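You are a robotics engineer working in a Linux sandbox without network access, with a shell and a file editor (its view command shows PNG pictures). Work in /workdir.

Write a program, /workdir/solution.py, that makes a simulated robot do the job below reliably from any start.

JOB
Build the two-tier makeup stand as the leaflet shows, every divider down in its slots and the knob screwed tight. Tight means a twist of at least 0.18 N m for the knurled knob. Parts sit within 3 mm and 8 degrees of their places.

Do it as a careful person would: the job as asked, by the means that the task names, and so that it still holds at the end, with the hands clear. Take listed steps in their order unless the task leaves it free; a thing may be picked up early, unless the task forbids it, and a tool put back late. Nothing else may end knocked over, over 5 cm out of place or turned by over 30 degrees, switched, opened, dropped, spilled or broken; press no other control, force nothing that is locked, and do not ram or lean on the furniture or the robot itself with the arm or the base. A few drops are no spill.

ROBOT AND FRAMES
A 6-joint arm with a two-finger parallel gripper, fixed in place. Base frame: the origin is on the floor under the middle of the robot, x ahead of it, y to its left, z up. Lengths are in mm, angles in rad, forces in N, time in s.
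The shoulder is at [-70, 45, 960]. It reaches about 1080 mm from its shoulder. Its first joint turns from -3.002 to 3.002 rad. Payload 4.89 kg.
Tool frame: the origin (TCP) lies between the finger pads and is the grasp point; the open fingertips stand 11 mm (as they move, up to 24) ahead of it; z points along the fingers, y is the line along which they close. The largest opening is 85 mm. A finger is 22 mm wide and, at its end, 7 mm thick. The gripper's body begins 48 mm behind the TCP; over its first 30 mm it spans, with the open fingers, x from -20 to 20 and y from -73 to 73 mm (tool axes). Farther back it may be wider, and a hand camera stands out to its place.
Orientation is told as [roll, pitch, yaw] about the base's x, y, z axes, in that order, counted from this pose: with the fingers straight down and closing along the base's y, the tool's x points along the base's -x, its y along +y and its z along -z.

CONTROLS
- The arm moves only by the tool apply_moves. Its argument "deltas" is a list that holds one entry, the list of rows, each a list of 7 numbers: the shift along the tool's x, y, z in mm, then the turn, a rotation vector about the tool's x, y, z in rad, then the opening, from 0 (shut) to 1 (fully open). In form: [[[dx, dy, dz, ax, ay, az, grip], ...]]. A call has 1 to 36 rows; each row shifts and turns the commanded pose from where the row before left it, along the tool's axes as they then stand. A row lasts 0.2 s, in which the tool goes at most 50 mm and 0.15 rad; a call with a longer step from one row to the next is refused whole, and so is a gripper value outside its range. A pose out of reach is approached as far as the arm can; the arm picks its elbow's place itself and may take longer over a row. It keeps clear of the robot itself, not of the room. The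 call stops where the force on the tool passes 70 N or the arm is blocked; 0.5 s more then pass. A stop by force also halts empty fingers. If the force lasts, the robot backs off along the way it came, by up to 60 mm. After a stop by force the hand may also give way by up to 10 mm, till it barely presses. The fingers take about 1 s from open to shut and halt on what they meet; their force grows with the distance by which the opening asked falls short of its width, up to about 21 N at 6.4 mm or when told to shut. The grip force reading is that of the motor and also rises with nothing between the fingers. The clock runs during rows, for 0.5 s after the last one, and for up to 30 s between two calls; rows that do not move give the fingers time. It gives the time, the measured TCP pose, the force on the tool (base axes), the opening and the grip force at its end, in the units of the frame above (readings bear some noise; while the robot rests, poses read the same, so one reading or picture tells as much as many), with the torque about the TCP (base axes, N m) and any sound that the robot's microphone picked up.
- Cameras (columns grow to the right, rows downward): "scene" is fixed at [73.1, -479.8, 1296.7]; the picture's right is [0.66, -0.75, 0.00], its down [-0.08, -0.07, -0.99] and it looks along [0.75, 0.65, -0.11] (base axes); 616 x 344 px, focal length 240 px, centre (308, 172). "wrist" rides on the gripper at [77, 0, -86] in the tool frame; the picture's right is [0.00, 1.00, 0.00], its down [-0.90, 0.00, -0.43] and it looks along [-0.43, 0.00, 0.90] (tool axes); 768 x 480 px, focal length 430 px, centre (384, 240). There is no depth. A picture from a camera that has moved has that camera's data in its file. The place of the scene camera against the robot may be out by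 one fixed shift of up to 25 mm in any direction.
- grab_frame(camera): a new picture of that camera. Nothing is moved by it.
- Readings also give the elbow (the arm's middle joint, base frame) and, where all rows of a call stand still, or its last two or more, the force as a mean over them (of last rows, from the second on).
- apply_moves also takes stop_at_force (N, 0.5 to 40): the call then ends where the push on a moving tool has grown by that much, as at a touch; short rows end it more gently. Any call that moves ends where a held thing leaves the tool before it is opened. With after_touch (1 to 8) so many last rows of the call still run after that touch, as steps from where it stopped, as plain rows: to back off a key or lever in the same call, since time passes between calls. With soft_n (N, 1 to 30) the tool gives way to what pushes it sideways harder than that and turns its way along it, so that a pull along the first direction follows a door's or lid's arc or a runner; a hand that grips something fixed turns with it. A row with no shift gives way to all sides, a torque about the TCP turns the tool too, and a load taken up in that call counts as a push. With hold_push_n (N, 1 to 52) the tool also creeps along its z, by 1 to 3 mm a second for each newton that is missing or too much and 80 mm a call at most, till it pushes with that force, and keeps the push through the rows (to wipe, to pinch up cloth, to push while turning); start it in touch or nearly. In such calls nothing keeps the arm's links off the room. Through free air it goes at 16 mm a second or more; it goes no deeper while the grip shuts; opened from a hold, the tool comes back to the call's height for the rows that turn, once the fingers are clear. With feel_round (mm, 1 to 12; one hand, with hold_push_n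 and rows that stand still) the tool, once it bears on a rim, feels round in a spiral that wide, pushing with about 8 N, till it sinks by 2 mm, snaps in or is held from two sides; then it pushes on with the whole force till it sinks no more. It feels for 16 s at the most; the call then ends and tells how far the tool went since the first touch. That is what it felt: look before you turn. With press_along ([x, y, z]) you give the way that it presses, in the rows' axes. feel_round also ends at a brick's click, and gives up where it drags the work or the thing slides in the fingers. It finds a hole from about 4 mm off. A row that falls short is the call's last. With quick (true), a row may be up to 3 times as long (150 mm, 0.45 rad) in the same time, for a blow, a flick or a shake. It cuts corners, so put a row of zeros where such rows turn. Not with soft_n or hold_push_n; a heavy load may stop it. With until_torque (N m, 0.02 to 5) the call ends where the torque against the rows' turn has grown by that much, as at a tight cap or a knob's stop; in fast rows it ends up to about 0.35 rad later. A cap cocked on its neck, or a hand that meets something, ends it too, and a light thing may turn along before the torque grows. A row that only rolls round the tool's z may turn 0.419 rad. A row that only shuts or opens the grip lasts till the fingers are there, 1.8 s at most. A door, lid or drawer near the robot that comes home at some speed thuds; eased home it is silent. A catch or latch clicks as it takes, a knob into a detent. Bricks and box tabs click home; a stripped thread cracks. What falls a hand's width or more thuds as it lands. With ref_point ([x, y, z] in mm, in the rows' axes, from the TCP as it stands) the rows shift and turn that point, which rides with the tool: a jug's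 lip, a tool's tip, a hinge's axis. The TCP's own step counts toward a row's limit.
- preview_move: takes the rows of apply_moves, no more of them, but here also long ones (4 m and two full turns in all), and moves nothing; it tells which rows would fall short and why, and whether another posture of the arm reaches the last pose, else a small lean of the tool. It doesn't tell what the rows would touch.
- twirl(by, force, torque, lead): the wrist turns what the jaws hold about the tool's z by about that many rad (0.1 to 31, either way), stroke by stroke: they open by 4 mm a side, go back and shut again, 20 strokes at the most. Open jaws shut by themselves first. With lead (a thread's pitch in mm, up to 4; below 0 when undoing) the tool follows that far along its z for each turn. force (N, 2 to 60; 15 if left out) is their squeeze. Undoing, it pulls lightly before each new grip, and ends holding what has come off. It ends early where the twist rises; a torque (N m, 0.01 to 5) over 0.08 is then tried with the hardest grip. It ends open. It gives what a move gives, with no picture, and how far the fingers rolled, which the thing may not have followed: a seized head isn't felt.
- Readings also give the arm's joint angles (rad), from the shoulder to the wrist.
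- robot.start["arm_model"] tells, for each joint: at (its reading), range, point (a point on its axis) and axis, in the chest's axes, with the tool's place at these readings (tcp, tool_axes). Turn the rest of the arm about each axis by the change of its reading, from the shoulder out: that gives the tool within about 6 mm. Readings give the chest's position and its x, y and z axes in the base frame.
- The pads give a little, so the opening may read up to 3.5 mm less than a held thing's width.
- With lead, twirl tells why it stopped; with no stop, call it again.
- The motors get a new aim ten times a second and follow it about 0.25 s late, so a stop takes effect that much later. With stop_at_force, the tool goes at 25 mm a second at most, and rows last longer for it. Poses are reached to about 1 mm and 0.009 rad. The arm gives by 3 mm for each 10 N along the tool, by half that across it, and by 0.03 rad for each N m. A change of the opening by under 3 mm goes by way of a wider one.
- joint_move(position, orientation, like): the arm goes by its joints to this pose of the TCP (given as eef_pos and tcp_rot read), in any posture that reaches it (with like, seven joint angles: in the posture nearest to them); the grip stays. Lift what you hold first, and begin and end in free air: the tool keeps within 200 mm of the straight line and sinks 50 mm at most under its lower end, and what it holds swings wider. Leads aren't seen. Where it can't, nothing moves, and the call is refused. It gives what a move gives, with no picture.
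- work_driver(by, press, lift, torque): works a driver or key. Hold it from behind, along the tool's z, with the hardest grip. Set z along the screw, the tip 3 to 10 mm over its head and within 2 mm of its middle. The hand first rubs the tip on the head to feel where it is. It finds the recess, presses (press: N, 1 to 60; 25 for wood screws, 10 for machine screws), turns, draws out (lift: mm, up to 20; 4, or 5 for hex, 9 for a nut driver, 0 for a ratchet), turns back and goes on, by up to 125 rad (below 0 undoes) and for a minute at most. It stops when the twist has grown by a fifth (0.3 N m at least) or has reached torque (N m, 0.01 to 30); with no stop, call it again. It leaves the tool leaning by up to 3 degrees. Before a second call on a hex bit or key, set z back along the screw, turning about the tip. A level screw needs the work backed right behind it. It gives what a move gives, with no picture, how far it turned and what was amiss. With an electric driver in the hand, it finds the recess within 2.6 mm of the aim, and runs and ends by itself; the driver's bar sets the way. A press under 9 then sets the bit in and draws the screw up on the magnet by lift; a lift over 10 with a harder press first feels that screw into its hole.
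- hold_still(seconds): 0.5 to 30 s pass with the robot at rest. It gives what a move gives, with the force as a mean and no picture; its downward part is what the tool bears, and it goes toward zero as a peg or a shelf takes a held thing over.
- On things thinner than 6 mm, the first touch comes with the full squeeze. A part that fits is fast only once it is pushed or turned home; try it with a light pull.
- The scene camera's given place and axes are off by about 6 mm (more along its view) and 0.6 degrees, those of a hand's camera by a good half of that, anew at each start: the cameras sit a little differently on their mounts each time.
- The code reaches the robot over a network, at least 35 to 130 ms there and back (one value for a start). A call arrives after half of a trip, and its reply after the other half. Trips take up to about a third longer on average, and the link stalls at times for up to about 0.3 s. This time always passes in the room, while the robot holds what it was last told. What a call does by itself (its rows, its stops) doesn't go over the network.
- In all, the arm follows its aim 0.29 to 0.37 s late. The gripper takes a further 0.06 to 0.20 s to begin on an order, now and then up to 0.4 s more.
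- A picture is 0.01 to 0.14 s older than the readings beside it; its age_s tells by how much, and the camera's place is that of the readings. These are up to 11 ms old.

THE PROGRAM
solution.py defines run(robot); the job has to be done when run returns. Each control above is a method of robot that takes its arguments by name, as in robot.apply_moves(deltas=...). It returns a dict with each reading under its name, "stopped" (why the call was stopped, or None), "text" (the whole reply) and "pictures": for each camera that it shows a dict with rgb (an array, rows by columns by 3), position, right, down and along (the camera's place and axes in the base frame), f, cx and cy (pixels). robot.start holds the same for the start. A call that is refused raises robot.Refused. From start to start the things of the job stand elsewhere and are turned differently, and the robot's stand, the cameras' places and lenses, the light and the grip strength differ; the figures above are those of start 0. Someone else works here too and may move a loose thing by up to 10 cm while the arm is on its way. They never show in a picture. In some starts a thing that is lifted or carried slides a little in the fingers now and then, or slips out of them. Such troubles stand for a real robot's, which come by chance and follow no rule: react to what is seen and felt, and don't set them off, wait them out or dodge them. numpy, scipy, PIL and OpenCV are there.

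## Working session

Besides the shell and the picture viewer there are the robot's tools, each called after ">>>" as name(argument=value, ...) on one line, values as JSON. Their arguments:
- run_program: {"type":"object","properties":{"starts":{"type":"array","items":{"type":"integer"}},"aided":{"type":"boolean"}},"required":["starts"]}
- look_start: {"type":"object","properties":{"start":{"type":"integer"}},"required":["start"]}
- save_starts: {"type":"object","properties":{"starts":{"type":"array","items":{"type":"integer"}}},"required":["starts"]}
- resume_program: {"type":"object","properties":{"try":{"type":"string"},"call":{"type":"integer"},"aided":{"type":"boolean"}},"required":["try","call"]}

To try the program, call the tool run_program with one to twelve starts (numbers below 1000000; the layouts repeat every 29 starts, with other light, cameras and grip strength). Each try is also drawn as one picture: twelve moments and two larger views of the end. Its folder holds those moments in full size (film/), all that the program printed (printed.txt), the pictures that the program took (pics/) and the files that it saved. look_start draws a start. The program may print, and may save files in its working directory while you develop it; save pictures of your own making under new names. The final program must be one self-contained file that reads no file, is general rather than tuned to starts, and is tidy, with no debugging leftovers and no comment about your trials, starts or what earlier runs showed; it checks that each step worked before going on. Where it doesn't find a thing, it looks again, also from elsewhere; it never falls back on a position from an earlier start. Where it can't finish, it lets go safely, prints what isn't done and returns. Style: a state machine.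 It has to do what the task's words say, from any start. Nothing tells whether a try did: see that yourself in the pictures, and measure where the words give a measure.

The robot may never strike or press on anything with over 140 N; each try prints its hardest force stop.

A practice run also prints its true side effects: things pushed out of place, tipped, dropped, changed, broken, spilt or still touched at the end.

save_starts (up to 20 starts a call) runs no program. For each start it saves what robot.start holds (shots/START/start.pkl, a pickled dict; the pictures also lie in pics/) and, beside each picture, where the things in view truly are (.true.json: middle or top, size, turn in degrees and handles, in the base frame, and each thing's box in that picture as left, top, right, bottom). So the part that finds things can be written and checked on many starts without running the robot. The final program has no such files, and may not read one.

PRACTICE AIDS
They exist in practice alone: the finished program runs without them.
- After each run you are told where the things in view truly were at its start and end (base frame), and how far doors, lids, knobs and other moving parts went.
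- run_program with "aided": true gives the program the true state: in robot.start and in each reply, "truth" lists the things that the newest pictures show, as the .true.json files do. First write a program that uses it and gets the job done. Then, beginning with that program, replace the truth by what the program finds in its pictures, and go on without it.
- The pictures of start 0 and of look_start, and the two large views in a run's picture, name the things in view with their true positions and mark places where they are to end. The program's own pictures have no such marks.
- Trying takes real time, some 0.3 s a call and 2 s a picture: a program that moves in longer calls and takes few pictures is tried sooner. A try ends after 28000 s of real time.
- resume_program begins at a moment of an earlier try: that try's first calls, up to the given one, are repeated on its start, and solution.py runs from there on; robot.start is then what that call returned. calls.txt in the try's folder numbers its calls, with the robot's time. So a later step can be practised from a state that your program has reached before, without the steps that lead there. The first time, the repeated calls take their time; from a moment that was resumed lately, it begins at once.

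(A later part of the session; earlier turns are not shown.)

>>> run_program(starts=[1,3,7,10,13,14,20,23], aided=true)

```text
start 1: the program did not end by itself; ended at 9062 s after 6270 calls; force stops 1, the hardest at 70 N; side effects: ms knob is still touched; picture: runs/018_start1/film.png
truly, at the start (base frame, mm): stand base middle [550.0, 591.0, 811.0], turned 23.0 degrees; tall hub middle [284.0, 552.0, 771.0], turned 136.0 degrees; short hub middle [371.0, 468.0, 755.0], turned 83.0 degrees; upper tier middle [645.0, 307.0, 749.0], turned -33.0 degrees; tall divider middle [283.0, 753.0, 776.0], turned 25.0 degrees; tall divider middle [298.0, 720.0, 776.0], turned 25.0 degrees; tall divider middle [313.0, 687.0, 776.0], turned 25.0 degrees; tall divider middle [328.0, 655.0, 776.0], turned 25.0 degrees; short divider middle [707.0, 448.0, 766.0], turned 68.0 degrees; short divider middle [741.0, 435.0, 766.0], turned 68.0 degrees; short divider middle [774.0, 422.0, 766.0], turned 68.0 degrees; short divider middle [808.0, 409.0, 766.0], turned 68.0 degrees; top disc middle [236.0, 610.0, 744.0], turned -54.0 degrees; knurled knob middle [479.0, 813.0, 752.0], turned -62.0 degrees; divider holder middle [757.0, 428.0, 749.0], turned -22.0 degrees; divider holder middle [305.0, 704.0, 749.0], turned -65.0 degrees
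truly, at the end (base frame, mm): stand base middle [649.0, 303.0, 811.0], turned 134.0 degrees; short hub middle [649.0, 303.0, 849.0], turned -136.0 degrees; upper tier middle [649.0, 303.0, 827.0], turned 44.0 degrees; tall divider middle [685.0, 339.0, 786.0], turned -136.0 degrees; tall divider middle [686.0, 266.0, 786.0], turned 134.0 degrees; tall divider middle [612.0, 266.0, 786.0], turned -136.0 degrees; tall divider middle [612.0, 340.0, 786.0], turned 134.0 degrees; short divider middle [620.0, 333.0, 842.0], turned 134.0 degrees; short divider middle [619.0, 274.0, 842.0], turned -136.0 degrees; short divider middle [677.0, 273.0, 842.0], turned 134.0 degrees; short divider middle [678.0, 331.0, 842.0], turned -136.0 degrees; top disc middle [649.0, 303.0, 868.0], turned 35.0 degrees; knurled knob middle [649.0, 303.0, 892.0], turned 8.0 degrees; divider holder middle [758.0, 428.0, 749.0], turned -22.0 degrees

start 3: the program did not end by itself; ended at 9121 s after 6437 calls; force stops 1, the hardest at 103 N; side effects: ms knob is still touched; picture: runs/018_start3/film.png
truly, at the start (base frame, mm): stand base middle [496.0, 658.0, 811.0], turned 44.0 degrees; tall hub middle [520.0, 474.0, 771.0], turned -51.0 degrees; short hub middle [255.0, 464.0, 755.0], turned 153.0 degrees; upper tier middle [684.0, 367.0, 749.0], turned 46.0 degrees; tall divider middle [160.0, 741.0, 776.0], turned 75.0 degrees; short divider middle [705.0, 565.0, 766.0], turned 32.0 degrees; short divider middle [724.0, 534.0, 766.0], turned 32.0 degrees; short divider middle [743.0, 504.0, 766.0], turned 32.0 degrees; short divider middle [762.0, 473.0, 766.0], turned 32.0 degrees; top disc middle [392.0, 517.0, 744.0], turned -137.0 degrees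; knurled knob middle [449.0, 837.0, 752.0], turned -95.0 degrees
truly, at the end (base frame, mm): stand base middle [526.0, 458.0, 811.0], turned 165.0 degrees; tall hub middle [526.0, 458.0, 787.0], turned 166.0 degrees; short hub middle [526.0, 459.0, 849.0], turned -15.0 degrees; upper tier middle [526.0, 458.0, 827.0], turned 165.0 degrees; tall divider middle [576.0, 446.0, 786.0], turned 166.0 degrees; tall divider middle [513.0, 409.0, 786.0], turned -105.0 degrees; tall divider middle [476.0, 472.0, 786.0], turned 166.0 degrees; short divider middle [567.0, 448.0, 842.0], turned 166.0 degrees; short divider middle [515.0, 417.0, 842.0], turned -105.0 degrees; short divider middle [485.0, 470.0, 842.0], turned 166.0 degrees; top disc middle [526.0, 458.0, 869.0], turned -13.0 degrees; knurled knob middle [526.0, 458.0, 892.0], turned 121.0 degrees; divider holder middle [735.0, 517.0, 749.0], turned -58.0 degrees; leaflet middle [708.0, 773.0, 873.0], turned -45.0 degrees; divider holder middle [212.0, 727.0, 749.0], turned -15.0 degrees

start 7: the program ran to its end; ended at 889 s after 450 calls; force stops 0; side effects: none; picture: runs/018_start7/film.png
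truly, at the start (base frame, mm): stand base middle [446.0, 584.0, 811.0], turned -43.0 degrees; tall hub middle [252.0, 717.0, 771.0], turned -85.0 degrees; short hub middle [537.0, 434.0, 755.0], turned 140.0 degrees; upper tier middle [636.0, 309.0, 749.0], turned 26.0 degrees; tall divider middle [254.0, 866.0, 776.0], turned 38.0 degrees; tall divider middle [276.0, 838.0, 776.0], turned 38.0 degrees; tall divider middle [298.0, 809.0, 776.0], turned 38.0 degrees; tall divider middle [321.0, 781.0, 776.0], turned 38.0 degrees; short divider middle [713.0, 544.0, 766.0], turned 32.0 degrees; short divider middle [732.0, 513.0, 766.0], turned 32.0 degrees; short divider middle [752.0, 483.0, 766.0], turned 32.0 degrees; short divider middle [771.0, 452.0, 766.0], turned 32.0 degrees; top disc middle [372.0, 906.0, 744.0], turned -150.0 degrees; knurled knob middle [282.0, 556.0, 752.0], turned 145.0 degrees
truly, at the end (base frame, mm): stand base middle [447.0, 585.0, 811.0], turned -42.0 degrees; short hub middle [447.0, 585.0, 849.0], turned 139.0 degrees; upper tier middle [447.0, 585.0, 827.0], turned 48.0 degrees; tall divider middle [413.0, 547.0, 786.0], turned 48.0 degrees; tall divider middle [409.0, 619.0, 786.0], turned 139.0 degrees; tall divider middle [486.0, 551.0, 786.0], turned -42.0 degrees; short divider middle [419.0, 554.0, 842.0], turned 47.0 degrees; short divider middle [416.0, 613.0, 842.0], turned 136.0 degrees; short divider middle [476.0, 616.0, 842.0], turned 47.0 degrees; short divider middle [478.0, 557.0, 842.0], turned -42.0 degrees; top disc middle [447.0, 585.0, 868.0], turned -34.0 degrees; knurled knob middle [447.0, 585.0, 885.0], turned -103.0 degrees; leaflet middle [661.0, 817.0, 873.0], turned -46.0 degrees; divider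 holder middle [287.0, 824.0, 749.0], turned -52.0 degrees; divider holder middle [741.0, 500.0, 749.0], turned -58.0 degrees
The stand is built and its knob is tight.

start 10: the program ran to its end; ended at 882 s after 437 calls; force stops 0; side effects: none; picture: runs/018_start10/film.png
truly, at the start (base frame, mm): stand base middle [488.0, 446.0, 811.0], turned -29.0 degrees; tall hub middle [294.0, 594.0, 771.0], turned 94.0 degrees; short hub middle [720.0, 404.0, 755.0], turned 7.0 degrees; upper tier middle [603.0, 215.0, 749.0], turned 8.0 degrees; tall divider middle [334.0, 738.0, 776.0], turned 40.0 degrees; tall divider middle [357.0, 710.0, 776.0], turned 40.0 degrees; tall divider middle [380.0, 682.0, 776.0], turned 40.0 degrees; tall divider middle [403.0, 655.0, 776.0], turned 40.0 degrees; short divider middle [761.0, 339.0, 766.0], turned 54.0 degrees; short divider middle [790.0, 318.0, 766.0], turned 54.0 degrees; short divider middle [819.0, 297.0, 766.0], turned 54.0 degrees; short divider middle [849.0, 276.0, 766.0], turned 54.0 degrees; top disc middle [235.0, 644.0, 744.0], turned 120.0 degrees; knurled knob middle [385.0, 573.0, 752.0], turned -66.0 degrees; divider holder middle [369.0, 696.0, 749.0], turned -50.0 degrees
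truly, at the end (base frame, mm): stand base middle [488.0, 446.0, 811.0], turned -29.0 degrees; short hub middle [488.0, 446.0, 849.0], turned 62.0 degrees; upper tier middle [488.0, 446.0, 827.0], turned 62.0 degrees; tall divider middle [462.0, 401.0, 786.0], turned 61.0 degrees; tall divider middle [443.0, 472.0, 786.0], turned -29.0 degrees; tall divider middle [514.0, 493.0, 786.0], turned 60.0 degrees; tall divider middle [532.0, 421.0, 786.0], turned -30.0 degrees; short divider middle [524.0, 426.0, 842.0], turned -28.0 degrees; short divider middle [507.0, 482.0, 842.0], turned 62.0 degrees; short divider middle [452.0, 465.0, 842.0], turned -28.0 degrees; short divider middle [469.0, 410.0, 842.0], turned 61.0 degrees; top disc middle [488.0, 445.0, 868.0], turned 91.0 degrees; knurled knob middle [488.0, 446.0, 885.0], turned 31.0 degrees; divider holder middle [369.0, 696.0, 749.0], turned -50.0 degrees; leaflet middle [719.0, 731.0, 873.0], turned -36.0 degrees; divider holder middle [805.0, 307.0, 749.0], turned -36.0 degrees
The stand is built and its knob is tight.

start 13: the program ran to its end; ended at 859 s after 442 calls; force stops 0; side effects: none; picture: runs/018_start13/film.png
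truly, at the start (base frame, mm): stand base middle [504.0, 551.0, 811.0], turned 124.0 degrees; tall hub middle [370.0, 388.0, 771.0], turned 47.0 degrees; short hub middle [334.0, 479.0, 755.0], turned -39.0 degrees; upper tier middle [661.0, 246.0, 749.0], turned -18.0 degrees; tall divider middle [210.0, 647.0, 776.0], turned 71.0 degrees; tall divider middle [244.0, 635.0, 776.0], turned 71.0 degrees; tall divider middle [278.0, 623.0, 776.0], turned 71.0 degrees; tall divider middle [312.0, 611.0, 776.0], turned 71.0 degrees; short divider middle [703.0, 425.0, 766.0], turned 43.0 degrees; short divider middle [728.0, 399.0, 766.0], turned 43.0 degrees; short divider middle [752.0, 373.0, 766.0], turned 43.0 degrees; short divider middle [777.0, 347.0, 766.0], turned 43.0 degrees; top disc middle [385.0, 719.0, 744.0], turned -8.0 degrees; knurled knob middle [165.0, 726.0, 752.0], turned 8.0 degrees; divider holder middle [740.0, 386.0, 749.0], turned -47.0 degrees; divider holder middle [261.0, 629.0, 749.0], turned -19.0 degrees
truly, at the end (base frame, mm): stand base middle [504.0, 551.0, 811.0], turned 124.0 degrees; short hub middle [504.0, 552.0, 849.0], turned 34.0 degrees; upper tier middle [504.0, 552.0, 827.0], turned 34.0 degrees; tall divider middle [534.0, 508.0, 786.0], turned 124.0 degrees; tall divider middle [461.0, 523.0, 786.0], turned 34.0 degrees; tall divider middle [476.0, 595.0, 786.0], turned 124.0 degrees; short divider middle [539.0, 575.0, 842.0], turned 34.0 degrees; short divider middle [481.0, 587.0, 842.0], turned 124.0 degrees; short divider middle [471.0, 529.0, 842.0], turned 34.0 degrees; short divider middle [527.0, 518.0, 842.0], turned 124.0 degrees; top disc middle [504.0, 552.0, 868.0], turned -19.0 degrees; knurled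 knob middle [504.0, 551.0, 885.0], turned 77.0 degrees; leaflet middle [660.0, 760.0, 873.0], turned -37.0 degrees; divider holder middle [260.0, 630.0, 749.0], turned -19.0 degrees; divider holder middle [740.0, 387.0, 749.0], turned -47.0 degrees
The stand is built and its knob is tight.

start 14: the program ran to its end; ended at 899 s after 441 calls; force stops 0; side effects: none; picture: runs/018_start14/film.png
truly, at the start (base frame, mm): stand base middle [507.0, 668.0, 811.0], turned -61.0 degrees; tall hub middle [139.0, 900.0, 771.0], turned 132.0 degrees; short hub middle [273.0, 677.0, 755.0], turned -175.0 degrees; upper tier middle [580.0, 421.0, 749.0], turned -37.0 degrees; tall divider middle [337.0, 928.0, 776.0], turned 11.0 degrees; tall divider middle [344.0, 893.0, 776.0], turned 11.0 degrees; tall divider middle [351.0, 857.0, 776.0], turned 11.0 degrees; tall divider middle [358.0, 822.0, 776.0], turned 11.0 degrees; short divider middle [695.0, 589.0, 766.0], turned 80.0 degrees; short divider middle [730.0, 582.0, 766.0], turned 80.0 degrees; short divider middle [766.0, 576.0, 766.0], turned 80.0 degrees; short divider middle [801.0, 570.0, 766.0], turned 80.0 degrees; top disc middle [147.0, 750.0, 744.0], turned 49.0 degrees; knurled knob middle [26.0, 801.0, 752.0], turned 140.0 degrees
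truly, at the end (base frame, mm): stand base middle [507.0, 668.0, 811.0], turned -61.0 degrees; short hub middle [507.0, 668.0, 849.0], turned -151.0 degrees; upper tier middle [507.0, 668.0, 827.0], turned -61.0 degrees; tall divider middle [532.0, 621.0, 786.0], turned 119.0 degrees; tall divider middle [462.0, 642.0, 786.0], turned -151.0 degrees; tall divider middle [481.0, 713.0, 786.0], turned -60.0 degrees; short divider middle [544.0, 688.0, 842.0], turned 29.0 degrees; short divider middle [487.0, 704.0, 842.0], turned 120.0 degrees; short divider middle [470.0, 648.0, 842.0], turned -151.0 degrees; short divider middle [526.0, 632.0, 842.0], turned -62.0 degrees; top disc middle [507.0, 668.0, 868.0], turned 33.0 degrees; knurled knob middle [507.0, 668.0, 885.0], turned -157.0 degrees; leaflet middle [591.0, 939.0, 873.0], turned -45.0 degrees; divider holder middle [748.0, 579.0, 749.0], turned -10.0 degrees; divider holder middle [348.0, 875.0, 749.0], turned -79.0 degrees
The stand is built and its knob is tight.

start 20: the program ran to its end; ended at 107 s after 61 calls; force stops 0; side effects: none; picture: runs/018_start20/film.png
truly, at the start (base frame, mm): stand base middle [662.0, 631.0, 811.0], turned 137.0 degrees; tall hub middle [310.0, 936.0, 771.0], turned -106.0 degrees; short hub middle [453.0, 646.0, 755.0], turned -51.0 degrees; upper tier middle [778.0, 336.0, 749.0], turned -133.0 degrees; tall divider middle [431.0, 797.0, 776.0], turned 83.0 degrees; tall divider middle [466.0, 792.0, 776.0], turned 83.0 degrees; tall divider middle [502.0, 788.0, 776.0], turned 83.0 degrees; tall divider middle [538.0, 783.0, 776.0], turned 83.0 degrees; short divider middle [783.0, 532.0, 766.0], turned 36.0 degrees; short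 divider middle [804.0, 503.0, 766.0], turned 36.0 degrees; short divider middle [825.0, 474.0, 766.0], turned 36.0 degrees; short divider middle [846.0, 444.0, 766.0], turned 36.0 degrees; top disc middle [567.0, 879.0, 744.0], turned 105.0 degrees; knurled knob middle [415.0, 685.0, 752.0], turned 135.0 degrees
truly, at the end (base frame, mm): stand base middle [662.0, 631.0, 811.0], turned 137.0 degrees; tall hub middle [310.0, 936.0, 771.0], turned -106.0 degrees; short hub middle [453.0, 646.0, 755.0], turned -51.0 degrees; upper tier middle [778.0, 336.0, 749.0], turned -133.0 degrees; tall divider middle [431.0, 797.0, 776.0], turned 83.0 degrees; tall divider middle [466.0, 792.0, 776.0], turned 83.0 degrees; tall divider middle [502.0, 788.0, 776.0], turned 83.0 degrees; tall divider middle [538.0, 783.0, 776.0], turned 83.0 degrees; short divider middle [783.0, 532.0, 766.0], turned 36.0 degrees; short divider middle [804.0, 503.0, 766.0], turned 36.0 degrees; short divider middle [825.0, 474.0, 766.0], turned 36.0 degrees; short divider middle [846.0, 444.0, 766.0], turned 36.0 degrees; top disc middle [567.0, 879.0, 744.0], turned 105.0 degrees; knurled knob middle [415.0, 685.0, 752.0], turned 135.0 degrees
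Stopped: no tall hub is to be seen standing on the table. Not fitted: 1 x tall hub, 4 x tall divider, 1 x upper tier, 1 x short hub, 4 x short divider, 1 x top disc, 1 x knob. The knob is not tight.

start 23: the program ran to its end; ended at 939 s after 468 calls; force stops 0; side effects: none; picture: runs/018_start23/film.png
truly, at the start (base frame, mm): stand base middle [513.0, 607.0, 811.0], turned -128.0 degrees; tall hub middle [259.0, 755.0, 771.0], turned 24.0 degrees; short hub middle [304.0, 609.0, 755.0], turned -48.0 degrees; upper tier middle [722.0, 287.0, 749.0], turned -126.0 degrees; tall divider middle [334.0, 956.0, 776.0], turned 22.0 degrees; tall divider middle [348.0, 923.0, 776.0], turned 22.0 degrees; tall divider middle [362.0, 890.0, 776.0], turned 22.0 degrees; tall divider middle [376.0, 856.0, 776.0], turned 22.0 degrees; short divider middle [721.0, 477.0, 766.0], turned 52.0 degrees; short divider middle [750.0, 454.0, 766.0], turned 52.0 degrees; short divider middle [778.0, 432.0, 766.0], turned 52.0 degrees; short divider middle [806.0, 410.0, 766.0], turned 52.0 degrees; top disc middle [408.0, 739.0, 744.0], turned -157.0 degrees; knurled knob middle [168.0, 841.0, 752.0], turned 133.0 degrees
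truly, at the end (base frame, mm): stand base middle [513.0, 607.0, 811.0], turned -128.0 degrees; tall hub middle [513.0, 607.0, 787.0], turned -38.0 degrees; short hub middle [514.0, 607.0, 849.0], turned -127.0 degrees; upper tier middle [514.0, 607.0, 827.0], turned -128.0 degrees; tall divider middle [472.0, 639.0, 786.0], turned -37.0 degrees; tall divider middle [555.0, 575.0, 786.0], turned 142.0 degrees; tall divider middle [482.0, 566.0, 786.0], turned -128.0 degrees; short divider middle [546.0, 582.0, 842.0], turned -38.0 degrees; short divider middle [540.0, 640.0, 842.0], turned 52.0 degrees; short divider middle [481.0, 631.0, 842.0], turned -37.0 degrees; short divider middle [489.0, 574.0, 842.0], turned 53.0 degrees; top disc middle [514.0, 607.0, 868.0], turned -173.0 degrees; knurled knob middle [513.0, 607.0, 885.0], turned -138.0 degrees; divider holder middle [763.0, 444.0, 749.0], turned -38.0 degrees; leaflet middle [772.0, 850.0, 873.0], turned -42.0 degrees; divider holder middle [355.0, 906.0, 749.0], turned -67.0 degrees
The stand is built and its knob is tight.
```

```bash
cd /workdir && python3 tmp/sm.py 18
```

```text
018_start1 BRING_NE(knob #392 p104) LOCATE(knob #397 p104) CARRY(knob #408 p108) WITHDRAW(knob #422 p111 z879.3) FIND_STA(knob #426 p112)
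018_start3 DROPPED(tall hub #31 p14 z773.7) LOCATE(tall hub #31 p14) BRING_NE(knob #430 p120) LOCATE(knob #435 p120) CARRY(knob #446 p124) WITHDRAW(knob #460 p127 z880.1) FIND_STA(knob #464 p128)
018_start7 DONE 889.1 END real 1087 cpu 39 pics 122
018_start10 DONE 882.2 END real 1060 cpu 41 pics 118
018_start13 DROPPED(short divider #248 p72 z830.0) LOCATE(short divider #248 p72) CARRY(short divider #259 p76) DONE 858.8 END real 1029 cpu 39 pics 121
018_start14 DONE 899.0 END real 1090 cpu 46 pics 118
018_start20 106.7 GAVE UP no tall hub is to be seen standing on the table 106.7 END real 141 cpu 21 pics 30
018_start23 WITHDRAW(tall divider #165 p53 z764.0) DONE 938.7 END real 1088 cpu 49 pics 129
```

```bash
cd /workdir && for s in 1 3; do n=$(grep -n "INSERT knob" runs/018_start$s/log.txt | head -1 | cut -d: -f1); sed -n "$n,$((n+22))p" runs/018_start$s/log.txt | cut -c1-170; echo; done; tail -3 runs/018_start1/log.txt | cut -c1-170; for s in 7 10 13 14 23; do grep -A9 "START_THREAD" runs/018_start$s/log.txt | cut -c1-130 | grep -v "  p1"; done; du -sh runs/018_start1
```

```text
 680.4 #415 p111 INSERT knob w28.9 under 892.1 F [-0.1  0.1 -1. ]
 683.3    #416 stop [549.6, 591.2, 909.0] [-0.2, -0.7, -0.6] stopped in row 10: the force on the tool changed by as much 
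 686.3       feel 4.3 False aim z 906.1 [-0.46 -0.29  4.31] [-0.03, 0.0, -0.01]
 686.3 #418 p111 START_THREAD knob w28.9 under 877.4 F [-0.46 -0.29  4.31]
 698.7 #422 p111 WITHDRAW knob w28.9 under 879.3 F [ 2.76 -0.73 -0.81]
 700.2 #423 p111 CARRY knob w28.9 under 902.0 F [ -0.8   0.6 -15.4]
 709.9 #425 p111 ALIGN knob w28.9 under 902.0 F [  0.8  -0.8 -17.8]
 709.9       p112 held err(-0.9 -0.3 -0.2 y0.0 t0) tool-aim [-0.09  0.83  1.26] [-1.5 -4.6  2.1]
 709.9       p112 fit upper tier [549.1 591.5 818.0 y22.0] share 0.34 d [-0.37  0.41  0.  ] 0.0 err(-0.9 -0.5 -24.0 y-6.0 t0)
 709.9 #426 p112 FIND_STAND knob w28.9 under 902.5 F [  0.8  -0.8 -17.8]
 712.7       p113 held err(-1.0 -0.0 -0.2 y0.0 t0) tool-aim [0.02 0.12 1.56] [-1.04 -4.51  2.74]
 712.7       p113 fit upper tier [549.5 591.1 818.0 y22.0] share 0.00 d [0. 0. 0.] 0.0 err(-0.5 200.1 -74.0 y-6.0 t0)
 717.3       p114 held err(-0.6 0.0 0.1 y0.0 t0) tool-aim [1.15 0.18 1.33] [-1.91 -4.29  3.01]
 717.3       p114 fit upper tier [549.5 591.1 818.0 y22.0] share 0.00 d [0. 0. 0.] 0.0 err(40.5 -132.9 -144.0 y-6.0 t0)
 720.4       p115 held err(-1.3 0.1 0.6 y0.0 t0) tool-aim [0.55 0.2  0.13] [-1.28 -4.15  2.79]
 720.4       p115 fit upper tier [548.6 591.0 818.0 y22.0] share 0.16 d [-0.87 -0.06  0.  ] 0.1 err(-2.4 -1.0 -142.0 y-6.0 t0)
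 723.6       p116 held err(-1.3 -0.1 0.4 y0.0 t0) tool-aim [-1.19  0.01  2.38] [-1.02 -4.47  2.57]
 723.6       p116 fit upper tier [549.5 591.1 818.0 y22.0] share 0.00 d [0. 0. 0.] 0.0 err(0.5 280.1 -194.0 y-6.0 t0)
 728.0       p117 held err(-1.1 -0.6 0.3 y0.0 t0) tool-aim [ 0.12  1.01 -1.59] [ 1.76  4.74 -4.86]
 728.0       p117 fit upper tier [549.5 591.1 818.0 y22.0] share 0.00 d [0. 0. 0.] 0.0 err(84.5 -128.9 -191.0 y-7.0 t0)
 734.4    #437 stop [650.0, 306.8, 896.8] [-0.6, -0.3, -10.0] stopped in row 28: the force on the tool passed its limit at
 735.7    #438 stop [650.0, 306.8, 896.8] [-0.8, -0.1, -14.7] stopped in row 3: the force on the tool changed by as much a
 740.2       feel 4.5 True aim z 892.3 [-0.93 -0.94 -4.12] [0.16, 0.15, 0.02]

 715.8 #453 p127 INSERT knob w29.4 under 892.0 F [-0.5 -0.3 -1. ]
 718.4    #454 stop [495.6, 657.6, 908.5] [-0.2, 0.9, 0.2] stopped in row 10: the force on the tool changed by as much 
 721.4       feel 4.5 False aim z 905.5 [-0.59 -0.48  5.49] [-0.07, 0.04, 0.03]
 721.4 #456 p127 START_THREAD knob w29.4 under 877.5 F [-0.59 -0.48  5.49]
 733.6 #460 p127 WITHDRAW knob w29.4 under 880.1 F [-2.91 -0.34 -1.5 ]
 735.1 #461 p127 CARRY knob w29.4 under 902.0 F [  0.3  -0.5 -16. ]
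 745.9 #463 p127 ALIGN knob w29.4 under 902.0 F [  0.7  -0.2 -17.4]
 745.9       p128 held err(-0.8 -0.3 -0.1 y0.0 t0) tool-aim [0.26 0.19 0.43] [-3.12  0.82  5.94]
 745.9       p128 fit upper tier [495.7 658.2 818.0 y43.3] share 0.37 d [0.76 0.59 0.  ] -0.0 err(-0.3 0.2 -23.0 y2.3 t0)
 745.9 #464 p128 FIND_STAND knob w29.4 under 902.2 F [  0.7  -0.2 -17.4]
 748.5       p129 held err(-0.5 -0.1 1.1 y0.0 t1) tool-aim [-1.92 -2.72  1.98] [-2.15  0.58  6.1 ]
 748.5       p129 fit upper tier [494.9 657.6 818.0 y43.3] share 0.00 d [0. 0. 0.] 0.0 err(6.9 202.6 -73.0 y3.3 t1)
 752.8       p130 held err(-0.6 0.2 1.8 y0.0 t1) tool-aim [ 2.64  2.   -2.16] [ 0.45 -0.89 -2.25]
 752.8       p130 fit upper tier [494.9 657.6 818.0 y43.3] share 0.00 d [0. 0. 0.] 0.0 err(43.9 -100.4 -139.0 y6.3 t1)
 755.6       p131 held err(-0.5 0.5 2.1 y0.0 t0) tool-aim [-1.37  1.94  0.62] [ 1.11 -1.68 -2.23]
 755.6       p131 fit upper tier [494.2 658.0 818.0 y43.3] share 0.20 d [-0.73  0.39  0.  ] -0.0 err(0.2 -1.0 -141.0 y6.3 t0)
 758.9       p132 held err(-1.1 0.3 2.3 y0.0 t0) tool-aim [-1.88 -0.34  0.39] [-2.59  0.01 -2.29]
 758.9       p132 fit upper tier [494.9 657.6 818.0 y43.3] share 0.00 d [0. 0. 0.] 0.0 err(9.9 280.6 -190.0 y7.3 t0)
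 763.9       p133 held err(-0.8 -0.1 2.4 y0.0 t1) tool-aim [ 0.07 -0.69 -2.67] [-4.67  0.92 -2.36]
 763.9       p133 fit upper tier [494.9 657.6 818.0 y43.3] share 0.00 d [0. 0. 0.] 0.0 err(80.9 -89.4 -188.0 y7.3 t0)
 769.8    #475 stop [525.0, 474.6, 896.8] [-5.9, -1.4, -4.9] stopped in row 25: the force on the tool passed its limit at
 771.0    #476 stop [524.9, 474.6, 896.8] [-1.3, -0.5, -15.7] stopped in row 3: the force on the tool changed by as much a
 775.4       feel 4.5 True aim z 892.3 [-2.29 -1.83 -9.35] [-0.06, 0.04, -0.01]

9055.4       feel 4.5 True aim z 896.6 [-0.92 -0.5  -3.39] [0.03, 0.0, -0.04]
9056.6    #6266 stop [652.1, 304.6, 901.1] [0.6, 0.1, -13.1] stopped in row 3: the force on the tool changed by as much a
9061.1       feel 4.5 True aim z 896.6 [-1.23 -0.29 -4.02] [0.02, -0.01, 0.0]
 700.7 #437 p121 START_THREAD knob w28.9 under 879.1 F [-2.11 -5.58  2.57]
 713.9 #442 p121 TIGHTEN knob w28.9 under 878.2 F [ 1.9 -2.5 -2.3]
 778.0    #443 twirl [447.4, 585.2, 906.6] 14.992 None
 844.3    #444 twirl [447.4, 585.1, 905.3] 14.992 None
 871.4    #445 twirl [447.6, 585.3, 904.9] 3.438 the twist at the wrist rose to the torque asked for
 884.1    #446 twirl [447.9, 585.3, 904.9] 0.0 the twist at the wrist rose to the torque asked for
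 887.3 #448 p121 INSPECT knob w50.4  F [ 0.1 -0.6 -0.2]
 889.1 #450 p122 FINISH  w85.5  F [0.6 0.3 0. ]
 694.1 #424 p117 START_THREAD knob w29.2 under 878.8 F [-0.24 -0.34  2.39]
 707.5 #429 p117 TIGHTEN knob w29.2 under 878.0 F [-2.8 -1.3 -1.6]
 770.9    #430 twirl [487.7, 446.3, 907.0] 14.992 None
 836.0    #431 twirl [487.9, 446.5, 904.5] 14.992 None
 863.6    #432 twirl [487.6, 446.7, 904.4] 3.456 the twist at the wrist rose to the torque asked for
 876.9    #433 twirl [487.4, 446.4, 904.6] 0.0 the twist at the wrist rose to the torque asked for
 880.3 #435 p117 INSPECT knob w50.6  F [ 0.1 -0.2  0.5]
 882.2 #437 p118 FINISH  w85.5  F [-0.3  0.1  0.4]
 672.6 #429 p120 START_THREAD knob w30.0 under 878.8 F [-2.13 -3.39  4.49]
 685.4 #434 p120 TIGHTEN knob w30.0 under 879.2 F [-0.7 -0.5 -3.2]
 748.5    #435 twirl [503.9, 552.1, 906.9] 14.992 None
 813.9    #436 twirl [504.7, 551.9, 904.4] 14.992 None
 841.0    #437 twirl [504.2, 551.8, 904.5] 3.508 the twist at the wrist rose to the torque asked for
 853.2    #438 twirl [504.2, 551.6, 904.7] 0.0 the twist at the wrist rose to the torque asked for
 856.3 #440 p120 INSPECT knob w50.7  F [ 0.  -0.2  0.3]
 858.8 #442 p121 FINISH  w85.0  F [ 1.  -0.7  0.5]
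 712.7 #428 p117 START_THREAD knob w28.9 under 880.0 F [0.01 0.19 2.34]
 725.9 #433 p117 TIGHTEN knob w28.9 under 879.7 F [-4.6 -1.9 -1.7]
 788.5    #434 twirl [506.2, 667.7, 907.2] 14.992 None
 854.7    #435 twirl [506.6, 667.3, 904.0] 14.992 None
 881.2    #436 twirl [506.6, 667.1, 903.2] 3.019 the twist at the wrist rose to the torque asked for
 894.3    #437 twirl [506.5, 667.2, 903.1] 0.0 the twist at the wrist rose to the torque asked for
 897.4 #439 p117 INSPECT knob w50.4  F [-0.1 -0.7 -0.1]
 899.0 #441 p118 FINISH  w85.1  F [ 0.3  0.  -0.2]
 756.4 #455 p128 START_THREAD knob w29.6 under 879.1 F [-1.08  3.04  2.13]
 769.9 #460 p128 TIGHTEN knob w29.6 under 878.2 F [-0.4 -1.   0. ]
 833.6    #461 twirl [513.3, 607.0, 907.1] 14.992 None
 895.9    #462 twirl [513.3, 606.9, 905.9] 14.992 None
 921.7    #463 twirl [514.4, 607.6, 905.5] 3.054 the twist at the wrist rose to the torque asked for
 933.8    #464 twirl [514.0, 607.4, 905.5] 0.017 the twist at the wrist rose to the torque asked for
 937.0 #466 p128 INSPECT knob w50.5  F [ 0.7 -0.5 -0.6]
 938.7 #468 p129 FINISH  w85.0  F [ 0.7  0.5 -0.2]
61M	runs/018_start1
```

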